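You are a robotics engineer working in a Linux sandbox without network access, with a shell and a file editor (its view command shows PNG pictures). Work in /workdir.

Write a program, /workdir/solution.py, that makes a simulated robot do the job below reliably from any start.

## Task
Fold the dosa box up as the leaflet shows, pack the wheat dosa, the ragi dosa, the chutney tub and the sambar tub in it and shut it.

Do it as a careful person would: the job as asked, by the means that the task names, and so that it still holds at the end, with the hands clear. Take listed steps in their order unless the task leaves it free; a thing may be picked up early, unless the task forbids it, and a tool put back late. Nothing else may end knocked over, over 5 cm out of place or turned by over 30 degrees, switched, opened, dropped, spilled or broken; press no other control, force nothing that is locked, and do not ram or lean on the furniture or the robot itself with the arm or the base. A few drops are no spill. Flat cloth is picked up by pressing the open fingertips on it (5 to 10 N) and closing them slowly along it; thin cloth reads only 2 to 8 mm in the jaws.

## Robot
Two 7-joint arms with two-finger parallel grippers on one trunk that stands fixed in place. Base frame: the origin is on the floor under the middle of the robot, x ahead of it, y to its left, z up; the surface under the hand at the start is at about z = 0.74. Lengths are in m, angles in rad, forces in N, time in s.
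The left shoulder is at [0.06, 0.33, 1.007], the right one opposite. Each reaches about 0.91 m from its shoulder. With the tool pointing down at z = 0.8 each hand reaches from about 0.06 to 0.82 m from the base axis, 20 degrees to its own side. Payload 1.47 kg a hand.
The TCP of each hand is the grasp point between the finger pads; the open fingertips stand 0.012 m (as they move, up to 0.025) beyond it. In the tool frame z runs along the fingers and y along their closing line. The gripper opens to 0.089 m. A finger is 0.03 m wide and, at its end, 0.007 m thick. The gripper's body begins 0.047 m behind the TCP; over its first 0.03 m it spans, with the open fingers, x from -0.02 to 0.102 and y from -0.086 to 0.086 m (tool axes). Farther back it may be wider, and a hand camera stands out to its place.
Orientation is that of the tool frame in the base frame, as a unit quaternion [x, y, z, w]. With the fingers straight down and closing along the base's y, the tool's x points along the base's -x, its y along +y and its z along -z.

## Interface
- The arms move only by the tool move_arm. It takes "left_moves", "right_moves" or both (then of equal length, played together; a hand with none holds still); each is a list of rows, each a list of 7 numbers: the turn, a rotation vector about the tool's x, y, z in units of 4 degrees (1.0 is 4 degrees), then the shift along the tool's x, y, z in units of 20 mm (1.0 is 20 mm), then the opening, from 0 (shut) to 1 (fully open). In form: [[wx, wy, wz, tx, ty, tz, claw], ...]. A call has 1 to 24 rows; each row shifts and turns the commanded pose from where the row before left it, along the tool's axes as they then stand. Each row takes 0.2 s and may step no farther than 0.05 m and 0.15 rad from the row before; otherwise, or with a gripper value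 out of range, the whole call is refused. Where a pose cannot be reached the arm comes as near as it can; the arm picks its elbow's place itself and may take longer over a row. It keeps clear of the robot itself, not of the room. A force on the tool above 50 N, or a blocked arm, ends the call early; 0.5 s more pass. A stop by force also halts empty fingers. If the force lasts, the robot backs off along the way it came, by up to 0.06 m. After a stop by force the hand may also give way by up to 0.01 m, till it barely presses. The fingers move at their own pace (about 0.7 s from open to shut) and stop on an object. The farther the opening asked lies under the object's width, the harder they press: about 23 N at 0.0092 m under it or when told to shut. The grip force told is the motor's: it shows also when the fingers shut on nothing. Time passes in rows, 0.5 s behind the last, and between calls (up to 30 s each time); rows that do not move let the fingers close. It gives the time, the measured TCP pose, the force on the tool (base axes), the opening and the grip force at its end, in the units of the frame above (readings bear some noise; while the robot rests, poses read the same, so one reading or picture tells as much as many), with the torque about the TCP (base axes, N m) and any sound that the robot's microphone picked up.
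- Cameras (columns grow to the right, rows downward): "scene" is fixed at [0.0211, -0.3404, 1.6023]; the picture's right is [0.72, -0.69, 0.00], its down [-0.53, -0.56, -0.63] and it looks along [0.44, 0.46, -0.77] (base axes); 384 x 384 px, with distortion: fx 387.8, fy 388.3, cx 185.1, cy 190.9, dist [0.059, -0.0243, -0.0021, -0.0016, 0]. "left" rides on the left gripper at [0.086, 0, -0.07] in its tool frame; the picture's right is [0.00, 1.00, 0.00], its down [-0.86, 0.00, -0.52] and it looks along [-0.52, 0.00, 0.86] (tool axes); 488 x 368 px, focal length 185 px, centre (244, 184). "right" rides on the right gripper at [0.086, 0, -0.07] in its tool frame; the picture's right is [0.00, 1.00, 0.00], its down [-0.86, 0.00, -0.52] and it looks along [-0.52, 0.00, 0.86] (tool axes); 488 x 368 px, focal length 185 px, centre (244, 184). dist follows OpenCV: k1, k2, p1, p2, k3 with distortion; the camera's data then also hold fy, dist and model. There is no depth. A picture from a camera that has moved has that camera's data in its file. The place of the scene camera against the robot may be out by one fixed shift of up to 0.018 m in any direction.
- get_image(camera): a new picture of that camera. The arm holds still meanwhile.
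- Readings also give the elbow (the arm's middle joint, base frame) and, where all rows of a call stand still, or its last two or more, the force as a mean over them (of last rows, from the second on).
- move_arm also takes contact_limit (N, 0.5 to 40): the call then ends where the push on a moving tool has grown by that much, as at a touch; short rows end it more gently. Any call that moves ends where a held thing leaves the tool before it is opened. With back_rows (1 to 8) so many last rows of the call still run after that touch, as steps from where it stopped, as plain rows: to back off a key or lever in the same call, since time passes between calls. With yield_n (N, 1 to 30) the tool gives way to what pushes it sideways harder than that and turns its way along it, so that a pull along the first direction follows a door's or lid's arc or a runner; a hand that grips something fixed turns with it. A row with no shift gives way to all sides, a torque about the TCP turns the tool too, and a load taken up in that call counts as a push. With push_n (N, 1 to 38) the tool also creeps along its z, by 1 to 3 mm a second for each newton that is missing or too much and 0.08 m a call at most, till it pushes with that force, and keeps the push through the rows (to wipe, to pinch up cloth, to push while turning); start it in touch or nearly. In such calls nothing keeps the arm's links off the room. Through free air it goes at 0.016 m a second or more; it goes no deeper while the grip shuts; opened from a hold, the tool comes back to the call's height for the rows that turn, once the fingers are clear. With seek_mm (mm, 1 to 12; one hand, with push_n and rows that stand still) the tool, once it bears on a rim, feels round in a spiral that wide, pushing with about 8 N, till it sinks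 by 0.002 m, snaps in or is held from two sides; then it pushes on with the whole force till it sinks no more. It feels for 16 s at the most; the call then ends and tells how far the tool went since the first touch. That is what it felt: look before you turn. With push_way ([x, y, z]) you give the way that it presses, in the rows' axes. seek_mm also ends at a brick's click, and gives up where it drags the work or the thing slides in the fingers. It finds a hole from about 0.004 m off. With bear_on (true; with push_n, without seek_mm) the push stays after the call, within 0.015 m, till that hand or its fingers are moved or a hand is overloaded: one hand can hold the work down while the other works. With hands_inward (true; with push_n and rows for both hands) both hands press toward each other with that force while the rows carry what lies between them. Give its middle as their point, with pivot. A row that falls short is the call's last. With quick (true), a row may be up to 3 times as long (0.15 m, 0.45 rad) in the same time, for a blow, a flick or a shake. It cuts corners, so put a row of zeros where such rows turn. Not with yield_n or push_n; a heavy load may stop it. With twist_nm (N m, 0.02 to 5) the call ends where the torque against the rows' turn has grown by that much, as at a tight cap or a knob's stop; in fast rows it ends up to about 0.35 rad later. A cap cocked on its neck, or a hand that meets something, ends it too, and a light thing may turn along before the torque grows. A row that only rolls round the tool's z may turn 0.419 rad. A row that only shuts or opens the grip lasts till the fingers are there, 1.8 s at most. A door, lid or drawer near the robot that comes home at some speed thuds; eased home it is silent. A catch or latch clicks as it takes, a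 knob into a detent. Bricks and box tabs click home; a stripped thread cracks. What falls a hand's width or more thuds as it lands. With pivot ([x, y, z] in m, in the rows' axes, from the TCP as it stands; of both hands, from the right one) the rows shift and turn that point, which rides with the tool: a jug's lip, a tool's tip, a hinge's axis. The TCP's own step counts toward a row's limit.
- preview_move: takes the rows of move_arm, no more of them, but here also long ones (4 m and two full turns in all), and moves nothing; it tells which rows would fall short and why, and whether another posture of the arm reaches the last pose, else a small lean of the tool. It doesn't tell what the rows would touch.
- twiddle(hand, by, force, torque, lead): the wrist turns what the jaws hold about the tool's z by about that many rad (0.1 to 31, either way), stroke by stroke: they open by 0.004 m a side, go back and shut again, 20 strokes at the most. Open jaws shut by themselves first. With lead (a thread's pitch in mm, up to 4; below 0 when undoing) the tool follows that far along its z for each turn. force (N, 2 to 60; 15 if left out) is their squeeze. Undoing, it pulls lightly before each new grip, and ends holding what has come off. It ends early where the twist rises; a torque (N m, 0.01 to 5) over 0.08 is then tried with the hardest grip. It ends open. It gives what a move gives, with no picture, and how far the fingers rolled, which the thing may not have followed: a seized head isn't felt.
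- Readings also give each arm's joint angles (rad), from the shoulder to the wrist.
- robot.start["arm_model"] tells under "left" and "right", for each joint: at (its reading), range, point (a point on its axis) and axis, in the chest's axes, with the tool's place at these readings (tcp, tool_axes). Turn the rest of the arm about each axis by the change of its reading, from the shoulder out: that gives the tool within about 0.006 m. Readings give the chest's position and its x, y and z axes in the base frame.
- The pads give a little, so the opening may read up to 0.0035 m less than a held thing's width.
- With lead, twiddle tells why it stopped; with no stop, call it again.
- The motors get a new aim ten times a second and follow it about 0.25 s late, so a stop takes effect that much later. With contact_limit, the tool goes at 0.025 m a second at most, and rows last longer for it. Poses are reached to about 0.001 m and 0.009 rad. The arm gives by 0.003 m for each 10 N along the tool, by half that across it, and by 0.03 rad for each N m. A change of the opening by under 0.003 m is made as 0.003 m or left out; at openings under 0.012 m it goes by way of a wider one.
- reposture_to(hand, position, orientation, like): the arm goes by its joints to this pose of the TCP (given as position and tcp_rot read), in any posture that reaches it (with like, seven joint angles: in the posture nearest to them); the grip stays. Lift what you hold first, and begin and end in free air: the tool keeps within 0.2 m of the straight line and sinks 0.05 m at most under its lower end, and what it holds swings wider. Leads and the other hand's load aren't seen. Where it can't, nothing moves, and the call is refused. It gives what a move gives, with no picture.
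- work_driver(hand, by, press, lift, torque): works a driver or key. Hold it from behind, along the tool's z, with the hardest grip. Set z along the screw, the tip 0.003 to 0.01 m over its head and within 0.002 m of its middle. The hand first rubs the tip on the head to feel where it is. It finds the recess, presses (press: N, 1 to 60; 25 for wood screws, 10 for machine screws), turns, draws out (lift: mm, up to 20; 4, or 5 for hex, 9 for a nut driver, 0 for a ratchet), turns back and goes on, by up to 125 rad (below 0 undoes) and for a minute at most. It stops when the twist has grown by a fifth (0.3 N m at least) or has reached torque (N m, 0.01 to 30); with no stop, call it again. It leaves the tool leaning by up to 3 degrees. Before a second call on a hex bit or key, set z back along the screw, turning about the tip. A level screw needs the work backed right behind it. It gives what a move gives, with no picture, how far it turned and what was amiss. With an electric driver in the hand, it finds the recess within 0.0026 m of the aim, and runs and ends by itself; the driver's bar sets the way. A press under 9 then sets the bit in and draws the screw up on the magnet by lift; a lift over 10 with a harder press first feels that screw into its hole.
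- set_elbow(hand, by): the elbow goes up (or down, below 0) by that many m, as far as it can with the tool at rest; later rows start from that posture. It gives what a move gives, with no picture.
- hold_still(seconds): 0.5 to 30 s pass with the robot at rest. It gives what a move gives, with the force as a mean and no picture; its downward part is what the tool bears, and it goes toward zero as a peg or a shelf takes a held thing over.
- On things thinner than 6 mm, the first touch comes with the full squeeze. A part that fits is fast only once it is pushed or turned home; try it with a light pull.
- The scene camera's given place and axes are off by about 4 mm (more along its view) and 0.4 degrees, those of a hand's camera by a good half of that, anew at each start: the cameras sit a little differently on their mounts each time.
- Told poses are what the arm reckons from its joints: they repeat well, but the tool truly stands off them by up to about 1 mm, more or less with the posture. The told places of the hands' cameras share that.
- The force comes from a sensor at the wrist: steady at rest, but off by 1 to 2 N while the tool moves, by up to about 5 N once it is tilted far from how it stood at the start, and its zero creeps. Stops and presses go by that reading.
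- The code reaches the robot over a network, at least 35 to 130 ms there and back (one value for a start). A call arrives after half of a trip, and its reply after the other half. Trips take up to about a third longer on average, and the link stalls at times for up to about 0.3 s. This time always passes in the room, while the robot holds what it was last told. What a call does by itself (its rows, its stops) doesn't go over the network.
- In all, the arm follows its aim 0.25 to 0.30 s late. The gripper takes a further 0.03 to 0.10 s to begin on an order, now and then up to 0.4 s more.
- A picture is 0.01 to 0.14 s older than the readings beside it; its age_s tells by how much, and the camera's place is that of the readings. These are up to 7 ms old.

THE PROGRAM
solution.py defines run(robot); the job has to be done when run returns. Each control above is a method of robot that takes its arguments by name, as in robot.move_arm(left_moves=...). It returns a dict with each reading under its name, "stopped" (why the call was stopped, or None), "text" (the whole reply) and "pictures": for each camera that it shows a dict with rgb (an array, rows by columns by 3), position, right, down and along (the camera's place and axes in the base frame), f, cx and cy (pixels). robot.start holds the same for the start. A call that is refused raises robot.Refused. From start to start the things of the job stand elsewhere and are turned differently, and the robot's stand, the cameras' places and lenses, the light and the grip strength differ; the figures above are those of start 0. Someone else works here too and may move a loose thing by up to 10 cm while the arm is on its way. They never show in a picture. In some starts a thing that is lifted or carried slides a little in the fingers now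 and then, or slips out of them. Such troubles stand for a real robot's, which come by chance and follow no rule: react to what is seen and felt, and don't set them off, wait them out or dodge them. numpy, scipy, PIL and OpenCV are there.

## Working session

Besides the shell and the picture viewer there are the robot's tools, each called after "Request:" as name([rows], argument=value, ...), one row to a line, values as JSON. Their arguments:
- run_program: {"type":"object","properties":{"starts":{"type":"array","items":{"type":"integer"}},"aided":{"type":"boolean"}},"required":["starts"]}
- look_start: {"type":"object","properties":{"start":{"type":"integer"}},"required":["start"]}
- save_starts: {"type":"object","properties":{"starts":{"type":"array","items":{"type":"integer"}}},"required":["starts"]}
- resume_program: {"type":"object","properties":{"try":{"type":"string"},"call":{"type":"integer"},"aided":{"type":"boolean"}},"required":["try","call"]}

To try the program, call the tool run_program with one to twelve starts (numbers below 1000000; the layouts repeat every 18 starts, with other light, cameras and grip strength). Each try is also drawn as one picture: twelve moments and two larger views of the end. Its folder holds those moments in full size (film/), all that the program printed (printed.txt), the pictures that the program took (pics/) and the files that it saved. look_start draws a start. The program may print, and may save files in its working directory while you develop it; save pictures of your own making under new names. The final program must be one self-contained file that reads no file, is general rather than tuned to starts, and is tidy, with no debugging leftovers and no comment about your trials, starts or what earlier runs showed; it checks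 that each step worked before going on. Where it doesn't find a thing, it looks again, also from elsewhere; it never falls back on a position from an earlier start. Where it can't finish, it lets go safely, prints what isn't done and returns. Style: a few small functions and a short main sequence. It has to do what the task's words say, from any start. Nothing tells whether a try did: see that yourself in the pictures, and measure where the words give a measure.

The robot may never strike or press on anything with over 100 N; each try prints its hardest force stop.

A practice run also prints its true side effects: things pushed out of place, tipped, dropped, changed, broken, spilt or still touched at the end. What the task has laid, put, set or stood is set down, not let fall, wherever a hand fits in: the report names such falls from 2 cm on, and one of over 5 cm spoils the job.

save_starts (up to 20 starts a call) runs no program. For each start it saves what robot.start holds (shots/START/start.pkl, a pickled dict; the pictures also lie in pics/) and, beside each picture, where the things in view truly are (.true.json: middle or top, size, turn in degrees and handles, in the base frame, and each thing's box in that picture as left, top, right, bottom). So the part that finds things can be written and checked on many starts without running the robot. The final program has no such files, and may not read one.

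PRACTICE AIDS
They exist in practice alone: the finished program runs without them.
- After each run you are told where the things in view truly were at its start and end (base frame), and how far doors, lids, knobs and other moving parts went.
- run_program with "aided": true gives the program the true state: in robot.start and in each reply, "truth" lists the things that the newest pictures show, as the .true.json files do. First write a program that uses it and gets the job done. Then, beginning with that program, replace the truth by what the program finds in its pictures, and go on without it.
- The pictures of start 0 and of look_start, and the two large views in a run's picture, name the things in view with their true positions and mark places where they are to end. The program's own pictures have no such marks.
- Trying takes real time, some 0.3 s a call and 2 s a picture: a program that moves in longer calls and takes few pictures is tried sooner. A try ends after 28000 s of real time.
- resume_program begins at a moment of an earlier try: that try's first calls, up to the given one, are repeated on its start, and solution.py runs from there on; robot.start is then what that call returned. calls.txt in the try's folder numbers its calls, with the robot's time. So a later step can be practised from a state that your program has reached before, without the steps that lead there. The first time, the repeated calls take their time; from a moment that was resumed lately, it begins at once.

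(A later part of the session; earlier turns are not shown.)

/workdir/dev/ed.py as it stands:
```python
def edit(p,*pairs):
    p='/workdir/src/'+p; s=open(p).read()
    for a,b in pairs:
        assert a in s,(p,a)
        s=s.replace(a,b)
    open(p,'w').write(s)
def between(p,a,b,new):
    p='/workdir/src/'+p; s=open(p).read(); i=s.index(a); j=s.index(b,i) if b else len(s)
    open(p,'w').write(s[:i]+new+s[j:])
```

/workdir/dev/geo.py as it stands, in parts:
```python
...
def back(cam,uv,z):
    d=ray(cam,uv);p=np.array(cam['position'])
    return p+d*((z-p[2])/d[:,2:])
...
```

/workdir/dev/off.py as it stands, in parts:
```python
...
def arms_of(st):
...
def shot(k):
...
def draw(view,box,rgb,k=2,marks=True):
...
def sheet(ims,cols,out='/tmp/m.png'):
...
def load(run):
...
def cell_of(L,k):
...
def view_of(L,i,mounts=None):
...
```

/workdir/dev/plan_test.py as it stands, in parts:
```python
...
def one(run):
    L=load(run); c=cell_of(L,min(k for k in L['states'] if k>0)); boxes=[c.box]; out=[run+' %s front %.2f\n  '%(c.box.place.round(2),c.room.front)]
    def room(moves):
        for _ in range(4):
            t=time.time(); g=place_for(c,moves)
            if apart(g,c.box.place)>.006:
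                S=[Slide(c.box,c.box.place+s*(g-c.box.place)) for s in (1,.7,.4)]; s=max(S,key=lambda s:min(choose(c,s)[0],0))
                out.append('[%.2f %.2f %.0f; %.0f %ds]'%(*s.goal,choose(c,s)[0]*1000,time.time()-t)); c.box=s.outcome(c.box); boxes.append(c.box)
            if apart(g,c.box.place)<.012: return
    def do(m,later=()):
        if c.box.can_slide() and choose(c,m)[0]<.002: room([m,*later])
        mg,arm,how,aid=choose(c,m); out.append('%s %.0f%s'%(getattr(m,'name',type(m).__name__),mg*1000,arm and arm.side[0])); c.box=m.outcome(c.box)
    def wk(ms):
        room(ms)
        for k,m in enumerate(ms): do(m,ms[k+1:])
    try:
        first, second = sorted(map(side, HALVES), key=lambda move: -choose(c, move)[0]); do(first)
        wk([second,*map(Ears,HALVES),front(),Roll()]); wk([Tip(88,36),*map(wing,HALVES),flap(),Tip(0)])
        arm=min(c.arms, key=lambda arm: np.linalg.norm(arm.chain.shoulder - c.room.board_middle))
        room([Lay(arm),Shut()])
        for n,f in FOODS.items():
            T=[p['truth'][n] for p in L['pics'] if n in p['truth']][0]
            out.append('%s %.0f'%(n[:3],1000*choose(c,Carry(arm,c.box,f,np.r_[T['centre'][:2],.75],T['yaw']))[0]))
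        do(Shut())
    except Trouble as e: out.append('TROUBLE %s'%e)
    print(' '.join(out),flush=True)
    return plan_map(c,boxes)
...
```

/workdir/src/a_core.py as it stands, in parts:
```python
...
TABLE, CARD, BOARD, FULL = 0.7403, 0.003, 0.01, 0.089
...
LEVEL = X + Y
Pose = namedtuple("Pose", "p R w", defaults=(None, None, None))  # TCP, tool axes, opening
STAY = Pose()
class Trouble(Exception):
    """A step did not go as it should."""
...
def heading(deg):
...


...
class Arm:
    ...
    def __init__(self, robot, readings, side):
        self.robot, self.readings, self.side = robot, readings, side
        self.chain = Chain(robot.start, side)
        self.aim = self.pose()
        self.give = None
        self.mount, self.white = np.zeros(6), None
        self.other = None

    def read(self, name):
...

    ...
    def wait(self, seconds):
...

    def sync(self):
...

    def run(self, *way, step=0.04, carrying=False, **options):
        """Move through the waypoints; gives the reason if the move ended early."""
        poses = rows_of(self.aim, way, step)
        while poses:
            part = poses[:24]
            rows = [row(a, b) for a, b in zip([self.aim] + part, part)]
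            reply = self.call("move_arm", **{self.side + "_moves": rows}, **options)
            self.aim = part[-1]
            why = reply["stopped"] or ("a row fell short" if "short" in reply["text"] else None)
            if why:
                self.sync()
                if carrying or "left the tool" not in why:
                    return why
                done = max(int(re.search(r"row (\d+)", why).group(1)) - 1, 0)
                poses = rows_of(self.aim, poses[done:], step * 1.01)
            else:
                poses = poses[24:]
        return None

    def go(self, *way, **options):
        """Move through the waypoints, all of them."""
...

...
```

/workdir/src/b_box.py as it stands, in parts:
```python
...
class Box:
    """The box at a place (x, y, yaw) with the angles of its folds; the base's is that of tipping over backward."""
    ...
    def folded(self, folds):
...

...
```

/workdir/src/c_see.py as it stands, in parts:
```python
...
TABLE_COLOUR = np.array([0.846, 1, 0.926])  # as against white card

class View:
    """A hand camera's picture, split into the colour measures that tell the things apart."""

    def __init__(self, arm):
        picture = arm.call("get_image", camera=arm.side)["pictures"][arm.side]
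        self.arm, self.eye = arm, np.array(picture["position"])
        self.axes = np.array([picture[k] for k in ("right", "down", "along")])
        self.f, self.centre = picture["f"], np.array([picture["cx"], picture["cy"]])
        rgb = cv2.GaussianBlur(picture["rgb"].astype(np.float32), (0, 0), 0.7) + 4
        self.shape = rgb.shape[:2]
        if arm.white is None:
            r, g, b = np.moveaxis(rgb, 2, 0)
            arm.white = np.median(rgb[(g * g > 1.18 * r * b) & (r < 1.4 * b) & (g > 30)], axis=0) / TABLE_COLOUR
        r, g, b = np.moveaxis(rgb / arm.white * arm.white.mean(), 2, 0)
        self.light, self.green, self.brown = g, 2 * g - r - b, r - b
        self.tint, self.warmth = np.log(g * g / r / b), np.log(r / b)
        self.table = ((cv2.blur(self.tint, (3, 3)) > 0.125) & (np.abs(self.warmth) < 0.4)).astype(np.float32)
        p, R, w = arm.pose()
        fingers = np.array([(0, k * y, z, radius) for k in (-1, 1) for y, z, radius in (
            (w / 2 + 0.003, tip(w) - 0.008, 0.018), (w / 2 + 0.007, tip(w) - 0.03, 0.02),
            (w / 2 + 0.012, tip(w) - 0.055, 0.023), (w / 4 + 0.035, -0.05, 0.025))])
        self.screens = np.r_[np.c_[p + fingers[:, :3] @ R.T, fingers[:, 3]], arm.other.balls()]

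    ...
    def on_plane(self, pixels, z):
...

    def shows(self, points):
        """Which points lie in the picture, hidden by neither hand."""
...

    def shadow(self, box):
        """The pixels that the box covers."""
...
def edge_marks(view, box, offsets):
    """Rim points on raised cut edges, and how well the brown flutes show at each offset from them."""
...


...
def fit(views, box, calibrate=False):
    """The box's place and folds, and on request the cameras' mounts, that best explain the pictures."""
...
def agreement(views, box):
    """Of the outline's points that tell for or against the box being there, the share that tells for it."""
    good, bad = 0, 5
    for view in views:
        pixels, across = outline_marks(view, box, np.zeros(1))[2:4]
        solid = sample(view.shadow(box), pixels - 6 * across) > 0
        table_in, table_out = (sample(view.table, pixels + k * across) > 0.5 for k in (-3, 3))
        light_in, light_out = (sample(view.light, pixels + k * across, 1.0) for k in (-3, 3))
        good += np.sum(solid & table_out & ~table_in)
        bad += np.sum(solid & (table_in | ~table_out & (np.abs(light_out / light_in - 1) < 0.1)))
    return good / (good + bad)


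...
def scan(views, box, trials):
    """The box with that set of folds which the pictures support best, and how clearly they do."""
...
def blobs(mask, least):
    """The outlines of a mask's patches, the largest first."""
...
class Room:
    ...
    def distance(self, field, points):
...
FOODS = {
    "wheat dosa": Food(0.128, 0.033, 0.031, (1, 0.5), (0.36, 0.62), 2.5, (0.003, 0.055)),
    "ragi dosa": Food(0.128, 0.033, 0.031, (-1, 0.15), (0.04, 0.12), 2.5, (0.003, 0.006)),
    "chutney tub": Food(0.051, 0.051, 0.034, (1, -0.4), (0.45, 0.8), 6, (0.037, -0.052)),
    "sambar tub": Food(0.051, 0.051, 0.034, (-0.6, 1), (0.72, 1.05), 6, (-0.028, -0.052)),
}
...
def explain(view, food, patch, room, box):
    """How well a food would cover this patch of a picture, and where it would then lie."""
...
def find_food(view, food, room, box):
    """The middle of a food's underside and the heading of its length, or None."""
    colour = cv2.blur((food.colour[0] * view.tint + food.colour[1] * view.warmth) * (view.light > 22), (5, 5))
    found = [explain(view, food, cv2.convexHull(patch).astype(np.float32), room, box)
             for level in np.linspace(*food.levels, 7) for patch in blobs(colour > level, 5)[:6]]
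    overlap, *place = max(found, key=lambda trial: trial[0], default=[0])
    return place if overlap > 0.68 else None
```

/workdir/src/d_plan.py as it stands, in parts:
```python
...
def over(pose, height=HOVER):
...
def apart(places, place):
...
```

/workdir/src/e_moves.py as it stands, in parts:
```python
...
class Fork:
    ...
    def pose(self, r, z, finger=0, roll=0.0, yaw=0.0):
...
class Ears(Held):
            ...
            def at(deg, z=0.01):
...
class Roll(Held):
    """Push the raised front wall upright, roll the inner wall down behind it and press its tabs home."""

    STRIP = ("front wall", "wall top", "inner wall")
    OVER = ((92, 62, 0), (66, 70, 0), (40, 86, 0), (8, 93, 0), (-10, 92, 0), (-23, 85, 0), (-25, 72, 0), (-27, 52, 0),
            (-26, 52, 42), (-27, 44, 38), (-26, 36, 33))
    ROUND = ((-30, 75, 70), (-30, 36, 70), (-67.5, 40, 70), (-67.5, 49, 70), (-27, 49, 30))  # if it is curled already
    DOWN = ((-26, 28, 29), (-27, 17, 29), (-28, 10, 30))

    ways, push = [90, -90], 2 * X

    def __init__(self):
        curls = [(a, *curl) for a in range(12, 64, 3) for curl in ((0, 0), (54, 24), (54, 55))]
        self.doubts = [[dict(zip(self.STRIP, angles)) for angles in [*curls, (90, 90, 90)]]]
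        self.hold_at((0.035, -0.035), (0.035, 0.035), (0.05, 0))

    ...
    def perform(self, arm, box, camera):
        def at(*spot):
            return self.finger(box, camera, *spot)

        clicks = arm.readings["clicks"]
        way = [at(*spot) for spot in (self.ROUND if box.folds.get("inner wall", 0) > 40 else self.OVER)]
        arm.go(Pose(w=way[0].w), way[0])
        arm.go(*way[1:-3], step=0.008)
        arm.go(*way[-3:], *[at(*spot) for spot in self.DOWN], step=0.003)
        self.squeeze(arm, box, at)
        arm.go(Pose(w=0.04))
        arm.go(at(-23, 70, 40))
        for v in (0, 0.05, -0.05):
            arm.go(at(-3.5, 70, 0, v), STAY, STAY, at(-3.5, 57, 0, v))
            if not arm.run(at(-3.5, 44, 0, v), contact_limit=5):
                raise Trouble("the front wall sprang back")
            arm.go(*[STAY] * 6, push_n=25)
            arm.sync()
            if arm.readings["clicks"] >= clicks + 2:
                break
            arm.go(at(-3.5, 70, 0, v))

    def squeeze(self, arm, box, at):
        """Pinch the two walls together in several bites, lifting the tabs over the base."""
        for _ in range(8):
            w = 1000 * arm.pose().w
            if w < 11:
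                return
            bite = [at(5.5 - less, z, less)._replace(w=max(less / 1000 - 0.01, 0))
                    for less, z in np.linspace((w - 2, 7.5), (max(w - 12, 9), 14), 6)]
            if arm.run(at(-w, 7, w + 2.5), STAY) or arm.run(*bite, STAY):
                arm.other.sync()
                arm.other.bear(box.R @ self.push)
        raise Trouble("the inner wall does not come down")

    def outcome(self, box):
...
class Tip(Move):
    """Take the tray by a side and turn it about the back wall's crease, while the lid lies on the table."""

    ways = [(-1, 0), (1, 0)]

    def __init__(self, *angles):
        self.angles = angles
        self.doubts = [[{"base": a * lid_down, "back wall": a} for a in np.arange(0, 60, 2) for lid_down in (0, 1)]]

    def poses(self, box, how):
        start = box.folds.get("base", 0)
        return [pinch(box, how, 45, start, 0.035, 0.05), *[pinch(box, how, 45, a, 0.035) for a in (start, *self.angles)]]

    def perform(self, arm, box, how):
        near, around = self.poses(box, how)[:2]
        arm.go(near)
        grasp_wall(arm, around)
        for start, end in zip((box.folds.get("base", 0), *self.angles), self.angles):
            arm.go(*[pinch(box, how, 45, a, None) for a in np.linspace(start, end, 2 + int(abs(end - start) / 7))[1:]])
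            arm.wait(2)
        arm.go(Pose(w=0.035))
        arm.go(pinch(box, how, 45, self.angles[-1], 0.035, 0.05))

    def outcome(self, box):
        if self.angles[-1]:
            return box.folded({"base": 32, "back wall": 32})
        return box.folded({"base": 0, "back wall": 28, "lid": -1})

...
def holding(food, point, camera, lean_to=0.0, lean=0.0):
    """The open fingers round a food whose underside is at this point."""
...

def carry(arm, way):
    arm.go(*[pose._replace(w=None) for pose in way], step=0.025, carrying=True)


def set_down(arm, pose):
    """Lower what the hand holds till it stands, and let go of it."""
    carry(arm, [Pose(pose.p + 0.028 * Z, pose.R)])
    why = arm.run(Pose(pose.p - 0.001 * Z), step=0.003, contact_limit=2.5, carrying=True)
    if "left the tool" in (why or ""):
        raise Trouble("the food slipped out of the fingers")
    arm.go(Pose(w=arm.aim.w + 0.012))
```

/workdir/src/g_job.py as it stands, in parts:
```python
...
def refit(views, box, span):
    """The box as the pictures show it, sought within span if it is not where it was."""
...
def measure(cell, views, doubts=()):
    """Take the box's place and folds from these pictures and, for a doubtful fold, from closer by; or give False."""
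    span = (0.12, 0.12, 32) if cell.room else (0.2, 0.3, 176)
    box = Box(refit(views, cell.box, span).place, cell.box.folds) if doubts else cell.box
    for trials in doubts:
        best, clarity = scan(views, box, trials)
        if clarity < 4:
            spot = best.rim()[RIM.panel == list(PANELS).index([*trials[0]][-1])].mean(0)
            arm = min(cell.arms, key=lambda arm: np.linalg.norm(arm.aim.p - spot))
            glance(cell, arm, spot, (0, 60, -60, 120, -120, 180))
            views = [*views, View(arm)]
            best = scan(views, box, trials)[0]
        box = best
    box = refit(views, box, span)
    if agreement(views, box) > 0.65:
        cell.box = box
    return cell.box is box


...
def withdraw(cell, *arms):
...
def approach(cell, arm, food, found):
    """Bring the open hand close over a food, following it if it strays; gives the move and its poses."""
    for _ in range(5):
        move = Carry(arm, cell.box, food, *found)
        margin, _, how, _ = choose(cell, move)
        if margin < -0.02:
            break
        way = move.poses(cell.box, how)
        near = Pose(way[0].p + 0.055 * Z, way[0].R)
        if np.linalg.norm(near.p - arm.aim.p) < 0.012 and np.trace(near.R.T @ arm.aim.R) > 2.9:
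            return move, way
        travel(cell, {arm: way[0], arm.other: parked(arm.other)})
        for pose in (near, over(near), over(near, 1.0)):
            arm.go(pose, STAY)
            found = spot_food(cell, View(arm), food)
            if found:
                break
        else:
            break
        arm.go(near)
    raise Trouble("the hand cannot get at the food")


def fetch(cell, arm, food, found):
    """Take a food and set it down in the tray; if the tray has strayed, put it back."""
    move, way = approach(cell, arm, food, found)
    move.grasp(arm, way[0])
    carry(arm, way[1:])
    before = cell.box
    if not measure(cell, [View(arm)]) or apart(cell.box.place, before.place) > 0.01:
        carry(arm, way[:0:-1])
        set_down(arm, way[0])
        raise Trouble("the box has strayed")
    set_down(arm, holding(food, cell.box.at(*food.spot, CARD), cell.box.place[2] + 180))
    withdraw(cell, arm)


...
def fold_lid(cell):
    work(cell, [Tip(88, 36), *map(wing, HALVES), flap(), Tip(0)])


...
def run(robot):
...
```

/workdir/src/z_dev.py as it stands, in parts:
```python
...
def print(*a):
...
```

View /tmp/m.png

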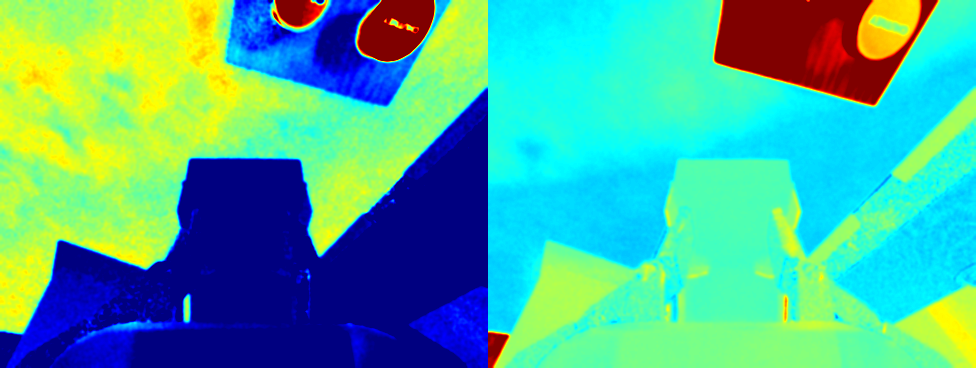

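Request:
save_starts(starts=[100,101,102,103,104,105,106,107,108,109,110,111,112,113,114,115,116,117,118,119])

```text
shots/100: start.pkl, pics/000_scene.true.json, pics/000_right.true.json, pics/000_left.true.json
shots/101: start.pkl, pics/000_scene.true.json, pics/000_right.true.json, pics/000_left.true.json
shots/102: start.pkl, pics/000_scene.true.json, pics/000_right.true.json, pics/000_left.true.json
shots/103: start.pkl, pics/000_scene.true.json, pics/000_right.true.json, pics/000_left.true.json
shots/104: start.pkl, pics/000_scene.true.json, pics/000_right.true.json, pics/000_left.true.json
shots/105: start.pkl, pics/000_scene.true.json, pics/000_right.true.json, pics/000_left.true.json
shots/106: start.pkl, pics/000_scene.true.json, pics/000_right.true.json, pics/000_left.true.json
shots/107: start.pkl, pics/000_scene.true.json, pics/000_right.true.json, pics/000_left.true.json
shots/108: start.pkl, pics/000_scene.true.json, pics/000_right.true.json, pics/000_left.true.json
shots/109: start.pkl, pics/000_scene.true.json, pics/000_right.true.json, pics/000_left.true.json
shots/110: start.pkl, pics/000_scene.true.json, pics/000_right.true.json, pics/000_left.true.json
shots/111: start.pkl, pics/000_scene.true.json, pics/000_right.true.json, pics/000_left.true.json
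shots/112: start.pkl, pics/000_scene.true.json, pics/000_right.true.json, pics/000_left.true.json
shots/113: start.pkl, pics/000_scene.true.json, pics/000_right.true.json, pics/000_left.true.json
shots/114: start.pkl, pics/000_scene.true.json, pics/000_right.true.json, pics/000_left.true.json
shots/115: start.pkl, pics/000_scene.true.json, pics/000_right.true.json, pics/000_left.true.json
shots/116: start.pkl, pics/000_scene.true.json, pics/000_right.true.json, pics/000_left.true.json
shots/117: start.pkl, pics/000_scene.true.json, pics/000_right.true.json, pics/000_left.true.json
shots/118: start.pkl, pics/000_scene.true.json, pics/000_right.true.json, pics/000_left.true.json
shots/119: start.pkl, pics/000_scene.true.json, pics/000_right.true.json, pics/000_left.true.json
```

Request:
save_starts(starts=[120,121,122,123,124,125,126,127,128,129,130,131,132,133,134,135,136,137,138,139])

```text
shots/120: start.pkl, pics/000_scene.true.json, pics/000_right.true.json, pics/000_left.true.json
shots/121: start.pkl, pics/000_scene.true.json, pics/000_right.true.json, pics/000_left.true.json
shots/122: start.pkl, pics/000_scene.true.json, pics/000_right.true.json, pics/000_left.true.json
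shots/123: start.pkl, pics/000_scene.true.json, pics/000_right.true.json, pics/000_left.true.json
shots/124: start.pkl, pics/000_scene.true.json, pics/000_right.true.json, pics/000_left.true.json
shots/125: start.pkl, pics/000_scene.true.json, pics/000_right.true.json, pics/000_left.true.json
shots/126: start.pkl, pics/000_scene.true.json, pics/000_right.true.json, pics/000_left.true.json
shots/127: start.pkl, pics/000_scene.true.json, pics/000_right.true.json, pics/000_left.true.json
shots/128: start.pkl, pics/000_scene.true.json, pics/000_right.true.json, pics/000_left.true.json
shots/129: start.pkl, pics/000_scene.true.json, pics/000_right.true.json, pics/000_left.true.json
shots/130: start.pkl, pics/000_scene.true.json, pics/000_right.true.json, pics/000_left.true.json
shots/131: start.pkl, pics/000_scene.true.json, pics/000_right.true.json, pics/000_left.true.json
shots/132: start.pkl, pics/000_scene.true.json, pics/000_right.true.json, pics/000_left.true.json
shots/133: start.pkl, pics/000_scene.true.json, pics/000_right.true.json, pics/000_left.true.json
shots/134: start.pkl, pics/000_scene.true.json, pics/000_right.true.json, pics/000_left.true.json
shots/135: start.pkl, pics/000_scene.true.json, pics/000_right.true.json, pics/000_left.true.json
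shots/136: start.pkl, pics/000_scene.true.json, pics/000_right.true.json, pics/000_left.true.json
shots/137: start.pkl, pics/000_scene.true.json, pics/000_right.true.json, pics/000_left.true.json
shots/138: start.pkl, pics/000_scene.true.json, pics/000_right.true.json, pics/000_left.true.json
shots/139: start.pkl, pics/000_scene.true.json, pics/000_right.true.json, pics/000_left.true.json
```

```bash
cd /workdir && cat dev/food_test.py | head -40
```

```text
exec(open('dev/off.py').read())
from multiprocessing import Pool
def one(run):
    L=load(run); out=[]
    T={}
    for k,e in enumerate(L['log']):
        if e['tag']=='bearings': continue
        for i in e['pics']:
            v=view_of(L,i,e['mounts']); T.update(v.truth)
            for n,f in FOODS.items():
                if n not in T: continue
                t=T[n]; c=np.r_[t['centre'][:2],t['foot_top_z'][0]]
                P=c+np.array([(x*f.length/2,y*f.width/2,f.height*.8) for x in (-1,0,1) for y in (-1,1)])@rot(Z,t['yaw']).T
                d=c-v.eye; vis=v.shows(P).all() and -d[2]/np.linalg.norm(d)>.75
                if e['tag']=='food' and e['name']!=n: continue
                r=find_food(v,f,lambda p:c[2])
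                err=None if not r else np.r_[((r[0]-c)@rot(Z,t['yaw']))[:2]*1000,(r[1]-t['yaw']+90)%180-90 if 'dosa' in n else 0]
                out.append((run,k,i,n,vis,err))
    return out
R=sum(Pool(8).map(one,sys.argv[1:]),[])
for n in FOODS:
    a=[r for r in R if r[3]==n and r[4]]; E=np.array([r[5] for r in a if r[5] is not None]); ok=np.hypot(*E[:,:2].T)<12
    print(n,'visible',len(a),'found',len(E),'ok',ok.sum(),'mean',E[ok].mean(0).round(1),'sd',E[ok].std(0).round(1),'max',np.abs(E[ok]).max(0).round(1))
    print('   missed',[(r[0][4:],r[2]) for r in a if r[5] is None][:12])
    print('   wrong',[(r[0][4:],r[2],r[4],r[5].round().tolist()) for r in R if r[3]==n and r[5] is not None and np.hypot(*r[5][:2])>12][:10])
```

```bash
cd /workdir && cat > /tmp/e.py <<'E'
exec(open('/workdir/dev/ed.py').read())
edit('c_see.py',
('''        if arm.white is None:
            r, g, b = np.moveaxis(rgb, 2, 0)
            arm.white = np.median(rgb[(g * g > 1.18 * r * b) & (r < 1.4 * b) & (g > 30)], axis=0) / TABLE_COLOUR
''','''        if arm.white is None:
            arm.white = white_of(rgb)
'''),
('''class View:
''','''def white_of(rgb):
    """The colour that white card has in this picture, judged by the green table."""
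    pixels, white = cv2.blur(rgb, (5, 5))[::3, ::3].reshape(-1, 3), np.ones(3)
    for _ in range(8):
        r, g, b = (pixels / white).T
        table = (g * g > 1.14 * r * b) & (np.abs(np.log(r / b)) < 0.45) & (pixels[:, 1] > 30)
        white = np.median(pixels[table] / pixels[table, 1:2], axis=0) / TABLE_COLOUR
    return white


class View:
'''))
E
python /tmp/e.py; cat > /tmp/t.py <<'E'
exec(open('/workdir/dev/off.py').read())
rows=[]
for k in [*range(18),*range(100,140)]:
    st,T=shot(k); b=T['dosa box']; box=Box((*b['centre'][:2],b['yaw']+90))
    for a in arms_of(st):
        v=View(a); sh=v.shadow(box); Tn=cv2.blur(v.tint,(3,3))
        yy,xx=np.mgrid[0:368,0:488]; px=np.c_[xx.ravel(),yy.ravel()].astype(float); P=v.on_plane(px[::7],TABLE); ok=np.zeros(368*488,bool); ok[::7]=v.shows(P)&(P[:,0]>.42)&(P[:,0]<.8)&(np.abs(P[:,1])<.45); ok=ok.reshape(368,488)
        card=ok&(cv2.erode(sh,np.ones((11,11)))>0); ring=ok&(cv2.dilate(sh,np.ones((31,31)))>0)&(cv2.dilate(sh,np.ones((13,13)))==0)&(np.abs(v.warmth)<.35)
        if card.sum()<40 or ring.sum()<40: continue
        w=a.white
        rows.append((k,a.side=='left',np.log(w[1]**2/w[0]/w[2]),np.log(w[0]/w[2]),np.median(Tn[card]),np.percentile(Tn[card],90),np.median(v.warmth[card]),np.median(Tn[ring]),np.percentile(Tn[ring],30),np.median(v.light[card]),np.median(v.light[ring]),Tn[card].std()))
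r=np.array(rows); np.set_printoptions(precision=3,linewidth=150)
print(len(r),'cast tint, cast warm, card tint, p90, card warmth, table tint, p30, Lcard, Ltable, sd'); print(np.percentile(r[:,2:],[0,5,50,95,100],axis=0))
print(r[np.argsort(r[:,4])[[0,1,2,-3,-2,-1]]]); print(r[np.argsort(r[:,8])[:5]])
E
python /tmp/t.py
```

```text
116 cast tint, cast warm, card tint, p90, card warmth, table tint, p30, Lcard, Ltable, sd
[[ -0.132  -0.176  -0.037  -0.024  -0.052   0.218   0.208 146.67   95.692   0.003]
 [ -0.012  -0.074  -0.025  -0.016  -0.007   0.233   0.223 167.351 107.879   0.003]
 [  0.041   0.034  -0.012  -0.005   0.009   0.247   0.237 198.32  125.865   0.007]
 [  0.083   0.12    0.005   0.016   0.031   0.258   0.248 240.198 150.324   0.012]
 [  0.12    0.243   0.012   0.065   0.061   0.28    0.268 258.069 165.145   0.027]]
[[ 13.      0.      0.101   0.045  -0.037  -0.024   0.015   0.236   0.225 146.67  103.568   0.009]
 [ 11.      0.      0.055   0.005  -0.028  -0.016   0.013   0.228   0.216 167.525 106.979   0.008]
 [120.      0.      0.049  -0.069  -0.026  -0.017   0.022   0.233   0.224 211.942 133.721   0.006]
 [ 10.      0.     -0.132  -0.073   0.01    0.024   0.004   0.249   0.241 191.37  123.448   0.011]
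 [101.      0.      0.039  -0.006   0.011   0.018   0.029   0.28    0.268 182.646 120.274   0.01 ]
 [106.      0.      0.021  -0.101   0.012   0.021   0.013   0.257   0.249 227.04  140.526   0.01 ]]
[[109.      1.      0.079   0.099  -0.022  -0.015   0.013   0.232   0.208 221.116 124.494   0.009]
 [115.      0.      0.048   0.109  -0.022  -0.012   0.003   0.218   0.212 216.603 128.6     0.01 ]
 [117.      0.      0.027   0.069  -0.019  -0.014   0.003   0.238   0.212 187.702 124.417   0.004]
 [125.      0.      0.03    0.075  -0.024  -0.02   -0.002   0.221   0.215 223.4   132.15    0.003]
 [ 11.      0.      0.055   0.005  -0.028  -0.016   0.013   0.228   0.216 167.525 106.979   0.008]]
```

```bash
cd /workdir && grep -v "^      #" runs/053_start1/log.txt | sed -n '/^== 3/,$p' | sed 's/ fw 90.*//' | cut -c1-170; grep -v "^      #" runs/053_start4/log.txt | grep -B4 -A14 'Trying' | sed 's/ fw 90.*//' | cut -c1-200
```

```text
== 3 pack the food (#335 t636)
  #341 t643 survey[45] (0.587 -0.003 106.6) err [-1.1  0.8 -0.4] TIP 0
  #345 t657 track[46] (0.588 -0.003 106.8) err [-1.1 -0.5 -0.2] TIP 0
 > Slide [ 0.5265  0.0567 88.6419]: left (1, 0) aid None  (#345)
  #351 t665 track[47] (0.526 0.055 88.4) err [-1.8 -0.4  0.4] TIP 0
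  #352 food[48] wheat dosa None true ([0.756, -0.179, 0.765], 103.0, 0)
  #357 food[49] wheat dosa (array([ 0.756, -0.179,  0.75 ]), 102) true ([0.756, -0.179, 0.765], 103.0, 0)
  #361 food[50] wheat dosa (array([ 0.757, -0.185,  0.75 ]), 103) true ([0.756, -0.179, 0.765], 103.0, 0)
  #373 t702 track[51] (0.525 0.057 88.6) err [-0.2  1.1  0.6] TIP 0
  #374 food[52] wheat dosa (array([0.465, 0.064, 0.743]), 88) true ([0.466, 0.067, 0.758], 88.0, 0)
  #375 food[53] ragi dosa None true ([0.688, -0.191, 0.765], 98.0, 0)
  #379 food[54] ragi dosa (array([ 0.686, -0.19 ,  0.75 ]), 100) true ([0.688, -0.191, 0.765], 98.0, 0)
  #383 food[55] ragi dosa (array([ 0.687, -0.196,  0.75 ]), 99) true ([0.688, -0.191, 0.765], 98.0, 0)
  #395 t735 track[56] (0.525 0.057 88.2) err [-0.5  1.3  0.2] TIP 0
  #396 food[57] ragi dosa (array([0.518, 0.063, 0.743]), 88) true ([0.519, 0.066, 0.758], 88.0, 0)
  #397 food[58] chutney tub None true None
  #401 food[59] chutney tub (array([ 0.604, -0.252,  0.75 ]), 145) true ([0.603, -0.252, 0.767], 100.0, 0)
  #405 food[60] chutney tub (array([ 0.606, -0.254,  0.75 ]), 54) true ([0.603, -0.252, 0.767], 100.0, 0)
Trying again: the box has strayed
  #426 t786 survey[61] (0.525 0.056 88.6) err [-1.4  1.4  0.6] TIP 0
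  #427 food[62] chutney tub (array([ 0.609, -0.255,  0.75 ]), 180) true ([0.606, -0.252, 0.767], 101.0, 0)
  #432 food[63] chutney tub None true ([0.606, -0.252, 0.767], 101.0, 0)
  #434 food[64] chutney tub None true ([0.606, -0.252, 0.767], 101.0, 0)
  #436 food[65] chutney tub None true ([0.606, -0.252, 0.767], 101.0, 0)
Trying again: the hand cannot get at the food
  #441 t814 survey[66] (0.525 0.056 88.7) err [-1.2  1.2  0.7] TIP 0
  #442 food[67] chutney tub (array([ 0.61 , -0.255,  0.75 ]), 178) true ([0.606, -0.252, 0.767], 101.0, 0)
  #447 food[68] chutney tub None true ([0.606, -0.252, 0.767], 101.0, 0)
  #449 food[69] chutney tub None true ([0.606, -0.252, 0.767], 101.0, 0)
  #451 food[70] chutney tub None true ([0.606, -0.252, 0.767], 101.0, 0)
Trying again: the hand cannot get at the food
  #456 t840 survey[71] (0.525 0.056 88.6) err [-1.1  1.2  0.6] TIP 0
  #457 food[72] chutney tub (array([ 0.609, -0.254,  0.75 ]), 178) true ([0.606, -0.252, 0.767], 101.0, 0)
  #462 food[73] chutney tub None true ([0.606, -0.252, 0.767], 101.0, 0)
  #464 food[74] chutney tub None true ([0.606, -0.252, 0.767], 101.0, 0)
  #466 food[75] chutney tub None true ([0.606, -0.252, 0.767], 101.0, 0)
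Trying again: the hand cannot get at the food
  #471 t867 survey[76] (0.525 0.056 88.6) err [-1.1  1.4  0.6] TIP 0
  #472 food[77] chutney tub (array([ 0.609, -0.254,  0.75 ]), 180) true ([0.606, -0.252, 0.767], 101.0, 0)
  #477 food[78] chutney tub (array([ 0.609, -0.254,  0.75 ]), 53) true ([0.606, -0.252, 0.767], 101.0, 0)
Trying again: the box has strayed
  #498 t915 survey[79] (0.525 0.056 88.6) err [-1.3  1.3  0.6] TIP 0
  #499 food[80] chutney tub (array([ 0.616, -0.251,  0.75 ]), 133) true ([0.61, -0.253, 0.767], 101.0, 0)
  #504 food[81] chutney tub None true ([0.61, -0.253, 0.767], 101.0, 0)
  #506 food[82] chutney tub None true ([0.61, -0.253, 0.767], 101.0, 0)
  #508 food[83] chutney tub None true ([0.61, -0.253, 0.767], 101.0, 0)
Trying again: the hand cannot get at the food
  #513 t942 survey[84] (0.524 0.056 88.6) err [-1.2  1.5  0.6] TIP 0
STOPPED: the chutney tub does not get into the box
  #360 food[52] chutney tub None true ([0.54, -0.247, 0.767], 154.0, 0)
  #364 food[53] chutney tub (array([ 0.539, -0.249,  0.75 ]), 90) true ([0.54, -0.247, 0.767], 154.0, 0)
  #368 food[54] chutney tub (array([ 0.543, -0.246,  0.75 ]), 107) true ([0.54, -0.247, 0.767], 154.0, 0)
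   #374 stopped in row 1 (right hand): the held thing left the tool; the commanded pose is now the measured one
Trying again: the right hand was held up: stopped in row 1 (right hand): the held thing left the tool; the commanded pose is now the measured one
  #381 t702 survey[55] (0.374 0.183 20.8) err [-0.3  0.1 -0.2] TIP 0
  #382 food[56] chutney tub (array([ 0.715, -0.23 ,  0.74 ]), 180) true ([0.368, -0.2, 1.047], -167.0, 1)
   #385 heard: thud
  #387 food[57] chutney tub (array([ 0.693, -0.255,  0.74 ]), 87) true ([0.694, -0.254, 0.757], 158.0, 0)
  #392 food[58] chutney tub (array([ 0.693, -0.257,  0.74 ]), 178) true ([0.694, -0.254, 0.757], 158.0, 0)
  #406 t740 track[59] (0.372 0.183 20.7) err [-1.4  0.7 -0.3] TIP 0
  #407 food[60] chutney tub (array([0.423, 0.148, 0.743]), 20) true ([0.424, 0.147, 0.76], -142.0, 0)
  #408 food[61] sambar tub None true ([0.459, -0.208, 0.767], 154.0, 0)
  #412 food[62] sambar tub (array([ 0.458, -0.209,  0.75 ]), 90) true ([0.459, -0.208, 0.767], 154.0, 0)
  #416 food[63] sambar tub (array([ 0.459, -0.21 ,  0.75 ]), 127) true ([0.459, -0.208, 0.767], 154.0, 0)
  #428 t766 track[64] (0.373 0.183 20.6) err [-0.5  0.2 -0.4] TIP 0
  #429 food[65] sambar tub (array([0.365, 0.125, 0.743]), 60) true ([0.365, 0.125, 0.76], -176.0, 0)
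  #433 t770 track[66] (0.372 0.183 20.6) err [-1.6  0.7 -0.4] TIP 0
  #434 food[67] wheat dosa (array([0.36 , 0.24 , 0.743]), 19) true ([0.361, 0.241, 0.758], -160.0, 0)
```

```bash
cd /workdir && grep -A22 "food\[54\]" runs/053_start4/log.txt | cut -c1-200 | sed 's/^ *//; s/ fw 90.*//'; echo; grep -A22 "food\[60\]" runs/053_start1/log.txt | cut -c1-120 | sed 's/^ *//; s/ fw 90.*//'; cat > /tmp/t.py <<'E'
exec(open('/workdir/dev/off.py').read())
ims=[]
L=load('053_start1'); c=cell_of(L,3)
ns=[p['n'] for p in L['pics']]
for n in (432,434,436):
    v=view_of(L,ns.index(n)); ims.append(np.ascontiguousarray(v.rgb[...,::-1]))
    f=FOODS['chutney tub']; colour = cv2.blur((f.colour[0] * v.tint + f.colour[1] * v.warmth) * (v.light > 22), (5, 5))
    print([round(explain(v,f,cv2.convexHull(p).astype(np.float32),c.room,c.box)[0],2) for l in np.linspace(*f.levels,7) for p in blobs(colour>l,5)[:2]], c.room.distance(c.room.tall,np.array([[.606,-.252,TABLE]])))
i=[i for i,n in enumerate(ns) if 405<n<420][0]; v=view_of(L,i,L['log'][61]['mounts']); b=Box(*L['log'][56]['post']); print(agreement([v],b),agreement([v],fit([v],b))); ims.append(draw(v,b,v.rgb,k=1))
sheet(ims,2)
E
python /tmp/t.py
```

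```text
#368 food[54] chutney tub (array([ 0.543, -0.246,  0.75 ]), 107) true ([0.54, -0.247, 0.767], 154.0, 0)
#369 r [   3.5 -462.5   91.5] [ 0.7 -0.6  1. ] w 69.9 g 0.0 o [-1. -0. -1.]
#370 r [   8.6 -460.3   36.8] [ 0.5 -0.2  1.1] w 69.9 g 0.1 o [-0. -0. -0.]
#371 r [   8.5 -460.3   36.8] [ 0.5 -0.3  1.1] w 54.0 g 0.0 o [-0. -0. -0.]
#372 r [   8.4 -460.4   36.8] [ 0.3 -0.   1.2] w 51.2 g 0.0 o [ 0. -0. -0.]
#373 r [   8.6 -460.4   37.3] [-0.6  0.   3.8] w 47.6 g 23.2 o [-0. -0. -1.]
#374 stopped in row 1 (right hand): the held thing left the tool; the commanded pose is now the measured one
#374 r [   8.7 -460.5   51.4] [ 0.4 -0.6  0.7] w 47.6 g 0.1 o [ 0.  0. -0.]
Trying again: the right hand was held up: stopped in row 1 (right hand): the held thing left the tool; the commanded pose is now the measured one
#375 r [   8.4 -460.8  159.3] [ 0.9 -0.5  0.2] w 49.7 g 4.4 o [0. 0. 0.]
#376 r [   8.  -460.6  195.4] [ 0.1 -0.1  0.5] w 49.7 g 4.2 o [-0. -0. -0.]
#379 r [-137.5 -358.4  339.5] [ 0.7 -0.4  0.6] w 48.0 g 27.1 o [-0. -0. -0.]
#381 t702 survey[55] (0.374 0.183 20.8) err [-0.3  0.1 -0.2] TIP 0
#382 food[56] chutney tub (array([ 0.715, -0.23 ,  0.74 ]), 180) true ([0.368, -0.2, 1.047], -167.0, 1)
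#385 heard: thud
#385 r [ 171.7 -507.5  195.2] [ 0.5 -0.4  1.2] w 69.6 g 0.1 o [ 0. -0. -0.]
#386 r [ 170.6 -506.9   81.3] [ 0.4 -0.   0.7] w 69.6 g 0.0 o [0. 0. 0.]
#387 food[57] chutney tub (array([ 0.693, -0.255,  0.74 ]), 87) true ([0.694, -0.254, 0.757], 158.0, 0)
#388 r [ 171.2 -506.4   81.2] [ 0.6 -0.6  0.5] w 69.6 g 0.0 o [-1. -0. -0.]
#389 r [ 171.7 -506.7  195.4] [ 0.5 -0.3  0.8] w 69.6 g 0.1 o [-0. -0. -0.]
#391 r [ 141.9 -522.4   80.3] [ 0.3 -0.4  1.4] w 69.6 g 0.0 o [-0. -0. -0.]
#392 food[58] chutney tub (array([ 0.693, -0.257,  0.74 ]), 178) true ([0.694, -0.254, 0.757], 158.0, 0)
#393 r [ 142.  -522.5   80.5] [ 0.5 -0.4  1.4] w 69.6 g 0.1 o [ 0. -0. -0.]

#405 food[60] chutney tub (array([ 0.606, -0.254,  0.75 ]), 54) true ([0.603, -0.252, 0.767], 100.0, 0)
#406 r [-306.3  -88.4   92.3] [0.2 0.4 0.3] w 70.0 g 0.1 o [-0. -1.  0.]
#407 r [-307.9  -91.    36.9] [0.6 0.2 0.2] w 70.0 g 0.2 o [-0. -1.  0.]
#408 r [-307.7  -91.1   36.9] [0.4 0.2 0.2] w 54.1 g 0.0 o [-0. -1. -0.]
#409 r [-307.7  -91.    36.9] [0.5 0.3 0.1] w 51.3 g 0.0 o [-0. -1. -0.]
#410 r [-307.7  -91.1   37.1] [0.4 0.5 0.3] w 49.6 g 3.6 o [-0. -1. -0.]
#411 r [-307.7  -91.1   37.3] [0.4 0.3 0.6] w 48.3 g 10.5 o [-0. -1. -0.]
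#412 r [-106.9  -67.8   94.9] [ 0.8  0.2 -0.5] w 48.3 g 10.5 o [-0. -1. -0.]
#413 r [ 36.9 -50.1  95.2] [ 0.7  0.2 -0.8] w 48.3 g 10.4 o [-1. -1.  0.]
#415 r [-250.5  -84.7   94.4] [ 0.7  0.1 -0.3] w 48.3 g 9.9 o [-1. -1. -0.]
#416 r [-307.2  -91.2   94.7] [ 1.   0.2 -0.4] w 48.3 g 10.0 o [-0. -1. -0.]
#417 r [-308.3  -91.3   64.4] [ 0.4  0.4 -0.2] w 48.3 g 9.8 o [-0. -1. -0.]
#418 r [-307.5  -91.1   36.8] [0.3 0.1 0.6] w 48.3 g 10.2 o [-1. -1. -0.]
#419 r [-307.5  -91.    36.8] [0.3 0.4 0.5] w 56.8 g 0.1 o [-0. -1. -0.]
Trying again: the box has strayed
#420 r [-307.9  -90.9  159.9] [ 0.7  0.2 -0.3] w 56.8 g 0.2 o [-1. -1.  0.]
#421 r [-308.7  -90.8  194. ] [ 0.3  0.4 -0.1] w 56.8 g 0.1 o [-1. -1. -0.]
#424 r [-261.4  146.3  339.9] [0.6 0.  0. ] w 0.0 g 22.8 o [-0. -1. -0.]
#426 t786 survey[61] (0.525 0.056 88.6) err [-1.4  1.4  0.6] TIP 0
#427 food[62] chutney tub (array([ 0.609, -0.255,  0.75 ]), 180) true ([0.606, -0.252, 0.767], 101.0, 0)
#430 r [-308.7  -92.5  195.2] [ 0.7  0.  -0.1] w 70.0 g 0.0 o [-0. -1.  0.]
#431 r [-309.1  -90.9   91. ] [0.1 0.3 0.2] w 70.0 g 0.1 o [-0. -1.  0.]
#432 food[63] chutney tub None true ([0.606, -0.252, 0.767], 101.0, 0)
[0.55, 0.09, 0.07, 0.05, 0.03, 0.02] [0.288]
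[0.34, 0.23, 0.13, 0.05] [0.288]
[0.26, 0.19, 0.11] [0.288]
0.6666666666666666 0.6206896551724138
```

View /tmp/m.png

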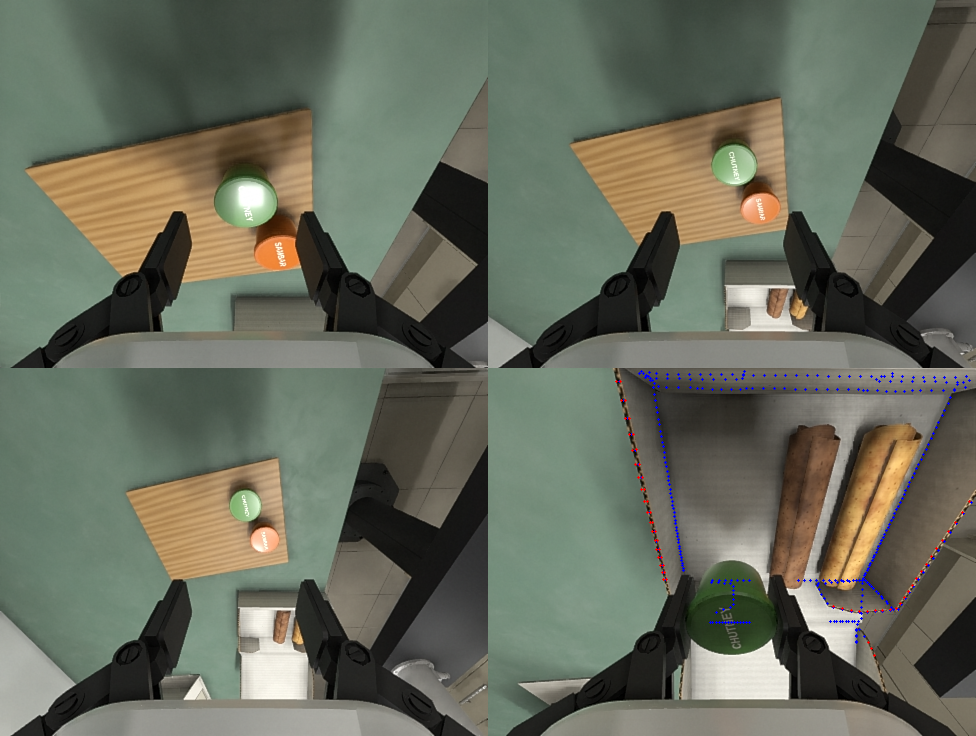

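```bash
cd /workdir && cat > /tmp/e.py <<'E'
exec(open('/workdir/dev/ed.py').read())
edit('a_core.py',
('''        self.give = None
        self.mount''','''        self.give, self.slips = None, 0
        self.mount'''),
('''                self.sync()
                if carrying or "left the tool" not in why:
                    return why
''','''                self.sync()
                self.slips += "left the tool" in why
                if carrying or "left the tool" not in why:
                    return why
'''))
edit('c_see.py',
('''    """Of the outline's points that tell for or against the box being there, the share that tells for it."""''',
 '''    """Of the rim's points that tell for or against the box being there, the share that tells for it."""'''),
('''        good += np.sum(solid & table_out & ~table_in)
''','''        flutes = edge_marks(view, box, np.arange(-1, 1.1))[-1]
        good += np.sum(solid & table_out & ~table_in) + np.sum(flutes.max(1, initial=0) > 1.3)
'''))
edit('e_moves.py',
('''        clicks = arm.readings["clicks"]
        way = [at(*spot) for spot in (self.ROUND if box.folds.get("inner wall", 0) > 40 else self.OVER)]
        arm.go(Pose(w=way[0].w), way[0])
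        arm.go(*way[1:-3], step=0.008)
        arm.go(*way[-3:], *[at(*spot) for spot in self.DOWN], step=0.003)
''','''        curl = box.folds.get("inner wall", 0)
        way = [at(*spot) for spot in (*(self.OVER if curl < 40 else self.ROUND if curl < 80 else self.ASTRIDE), *self.DOWN)]
        arm.go(Pose(w=way[0].w), way[0])
        arm.go(*way[1:-6], step=0.008)
        arm.go(*way[1:][-6:], step=0.003)
'''),
('''            if arm.readings["clicks"] >= clicks + 2:
                break
            arm.go(at(-3.5, 70, 0, v))
''','''            if arm.readings["clicks"] >= 2:
                return
            arm.go(at(-3.5, 70, 0, v))
        raise Trouble("the tabs did not click home")
'''),
('''    DOWN = ((-26, 28, 29)''','''    ASTRIDE = ((-24, 70, 34), (-24, 40, 34))  # if it is down already
    DOWN = ((-26, 28, 29)'''),
('''            if w < 11:
                return
''','''            if w < 10.1:
                break
'''),
('''        raise Trouble("the inner wall does not come down")
''','''        if arm.pose().w > 0.0115:
            raise Trouble("the inner wall does not come down")
'''),
('''            arm.wait(2)
        arm.go(Pose(w=0.035))''','''            arm.wait(7 if end > start else 2)
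        arm.go(Pose(w=0.035))'''),
('''            return box.folded({"base": 32, "back wall": 32})
        return box.folded({"base": 0, "back wall": 28, "lid": -1})''','''            return box.folded({"base": 36, "back wall": 36})
        return box.folded({"base": 0, "back wall": box.folds["back wall"] - 3, "lid": -1})'''),
('''    ways = [(-1, 0), (1, 0)]

    def __init__(self, *angles):
        self.angles = angles
        self.doubts = [[{"base": a * lid_down, "back wall": a} for a in np.arange(0, 60, 2) for lid_down in (0, 1)]]
''','''    ways = [(-1, 0), (1, 0)]
    doubts = [[{"base": a * lid_down, "back wall": a} for a in np.arange(0, 60, 2) for lid_down in (0, 1)]]

    def __init__(self, *angles):
        self.angles = angles
'''))
between('e_moves.py','def carry(arm, way):',None,'''def set_down(arm, pose):
    """Lower what the hand holds till it stands, and let go of it."""
    arm.run(Pose(pose.p + min(0.028, arm.aim.p[2] - pose.p[2]) * Z, pose.R), step=0.025)
    arm.run(Pose(pose.p - 0.001 * Z), step=0.003, contact_limit=2.5)
    arm.run(Pose(w=arm.aim.w + 0.012))


def put_back(arm, way):
    """Go back as far as the hand has come on its way, and set the food down where it was."""
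    def gone(pose):
        return np.linalg.norm((pose.p - way[0].p) * LEVEL)

    arm.run(*[Pose(pose.p + 0.015 * Z, pose.R) for pose in way[:0:-1] if gone(pose) < gone(arm.aim) - 0.005], step=0.025)
    set_down(arm, way[0])
''')
edit('g_job.py',
('''    box = Box(refit(views, cell.box, span).place, cell.box.folds) if doubts else cell.box
    for trials in doubts:
        best, clarity = scan(views, box, trials)
''','''    box = cell.box
    for trials in doubts:
        fits = [refit(views, guess, span) for guess in (box, scan(views, box, trials)[0])]
        box = Box(max(fits, key=lambda trial: agreement(views, trial)).place, box.folds)
        best, clarity = scan(views, box, trials)
'''),
('''        for pose in (near, over(near), over(near, 1.0)):
            arm.go(pose, STAY)
''','''        for shift in ((0, 0, 0), (0, 0.06, -0.07), (0, -0.06, -0.07), (-0.06, 0, -0.1), (0.05, 0, -0.1)):
            arm.run(Pose(near.p + near.R @ shift, near.R), STAY)
'''),
('''    """Take a food and set it down in the tray; if the tray has strayed, put it back."""''',
 '''    """Take a food and set it down in the tray; if it slips or the tray has strayed, put it back."""'''),
('''    carry(arm, way[1:])
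    before = cell.box
    if not measure(cell, [View(arm)]) or apart(cell.box.place, before.place) > 0.01:
        carry(arm, way[:0:-1])
        set_down(arm, way[0])
        raise Trouble("the box has strayed")
    set_down(arm, holding(food, cell.box.at(*food.spot, CARD), cell.box.place[2] + 180))
    withdraw(cell, arm)
''','''    before, slips = cell.box, arm.slips
    why = arm.run(*[pose._replace(w=None) for pose in way[1:]], step=0.025, carrying=True)
    if not why and not (measure(cell, [View(arm)]) and apart(cell.box.place, before.place) < 0.01):
        why = "the box has strayed"
    if why:
        put_back(arm, way)
    else:
        set_down(arm, holding(food, cell.box.at(*food.spot, CARD), cell.box.place[2] + 180))
    if why or arm.slips > slips:
        raise Trouble(why or "the food slipped in the fingers")
    withdraw(cell, arm)
'''),
('Tip(88, 36)','Tip(91, 40)'))
edit('c_see.py',
('(1, -0.4), (0.45, 0.8)','(1, -0.4), (0.1, 0.8)'),('np.linspace(*food.levels, 7)','np.linspace(*food.levels, 9)'))
E
python /tmp/e.py; sed -i 's/Tip(88,36)/Tip(91,40)/' dev/plan_test.py; cat > dev/agree_test.py <<'E'
exec(open('/workdir/dev/off.py').read())
from multiprocessing import Pool
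def one(run):
    L=load(run); rng=np.random.default_rng(0); used={i for e in L['log'] for i in e['pics']}; rows=[]; last=None
    seq=sorted([(e['pics'][0],e) for e in L['log'] if e['pics']],key=lambda a:a[0])
    for i in range(len(L['pics'])):
        for j,e in seq:
            if j==i and 'post' in e: last=e
        if last is None or (i in used and i%5): continue
        v=view_of(L,i,last['mounts']); b=Box(*last['post']); f=fit([v],b); wrong=[]
        for _ in range(3):
            w=fit([v],Box(b.place+heading(rng.uniform(0,360))*rng.uniform(.02,.08)+Z*rng.normal(0,5),b.folds))
            if apart(w.place,b.place)>.012: wrong.append(agreement([v],w))
        rows.append((i not in used,agreement([v],f),max(wrong,default=0),apart(f.place,b.place)*1000,i))
    r=np.array(rows); h=r[r[:,0]>0]; o=r[r[:,0]==0]
    return '%s in hand %s wrong %s moved %s | other low %s wrong high %s'%(run,h[:,1].round(2),h[:,2].round(2),h[:,3].round(),np.sort(o[:,1])[:3].round(2),np.sort(o[:,2])[-3:].round(2))
for s in Pool(2).map(one,sys.argv[1:],1): print(s)
E
OMP_NUM_THREADS=1 python dev/agree_test.py 053_start{0,1,2,8,10,11,14,15}
```

```text
053_start0 in hand [0.94 0.83 0.85 0.88] wrong [0.21 0.39 0.35 0.37] moved [3. 1. 5. 1.] | other low [0.6  0.72 0.92] wrong high [0.51 0.54 0.56]
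053_start1 in hand [0.9  0.89 0.83 0.79] wrong [0.42 0.21 0.68 0.09] moved [4. 1. 2. 2.] | other low [0.05 0.81 0.83] wrong high [0.6  0.74 0.96]
053_start2 in hand [0.89 0.76 0.82 0.84] wrong [0.42 0.48 0.05 0.02] moved [2. 1. 5. 2.] | other low [0.   0.73 0.92] wrong high [0.61 0.65 0.67]
053_start8 in hand [0.84 0.76 0.83 0.87] wrong [0.38 0.47 0.04 0.05] moved [3. 1. 5. 2.] | other low [0.   0.91 0.91] wrong high [0.6  0.62 0.63]
053_start10 in hand [] wrong [] moved [] | other low [0.91 0.93 0.94] wrong high [0.47 0.58 0.6 ]
053_start11 in hand [0.93 0.94 0.91 0.93] wrong [0.47 0.64 0.05 0.04] moved [1. 1. 1. 1.] | other low [0.   0.66 0.82] wrong high [0.54 0.55 0.64]
053_start14 in hand [0.95 0.91 0.92 0.82] wrong [0.31 0.59 0.4  0.17] moved [2. 1. 4. 1.] | other low [0.   0.88 0.9 ] wrong high [0.68 0.7  0.71]
053_start15 in hand [0.89 0.95 0.93 0.85] wrong [0.44 0.69 0.07 0.52] moved [3. 1. 5. 1.] | other low [0.69 0.95 0.95] wrong high [0.5  0.61 0.68]
```

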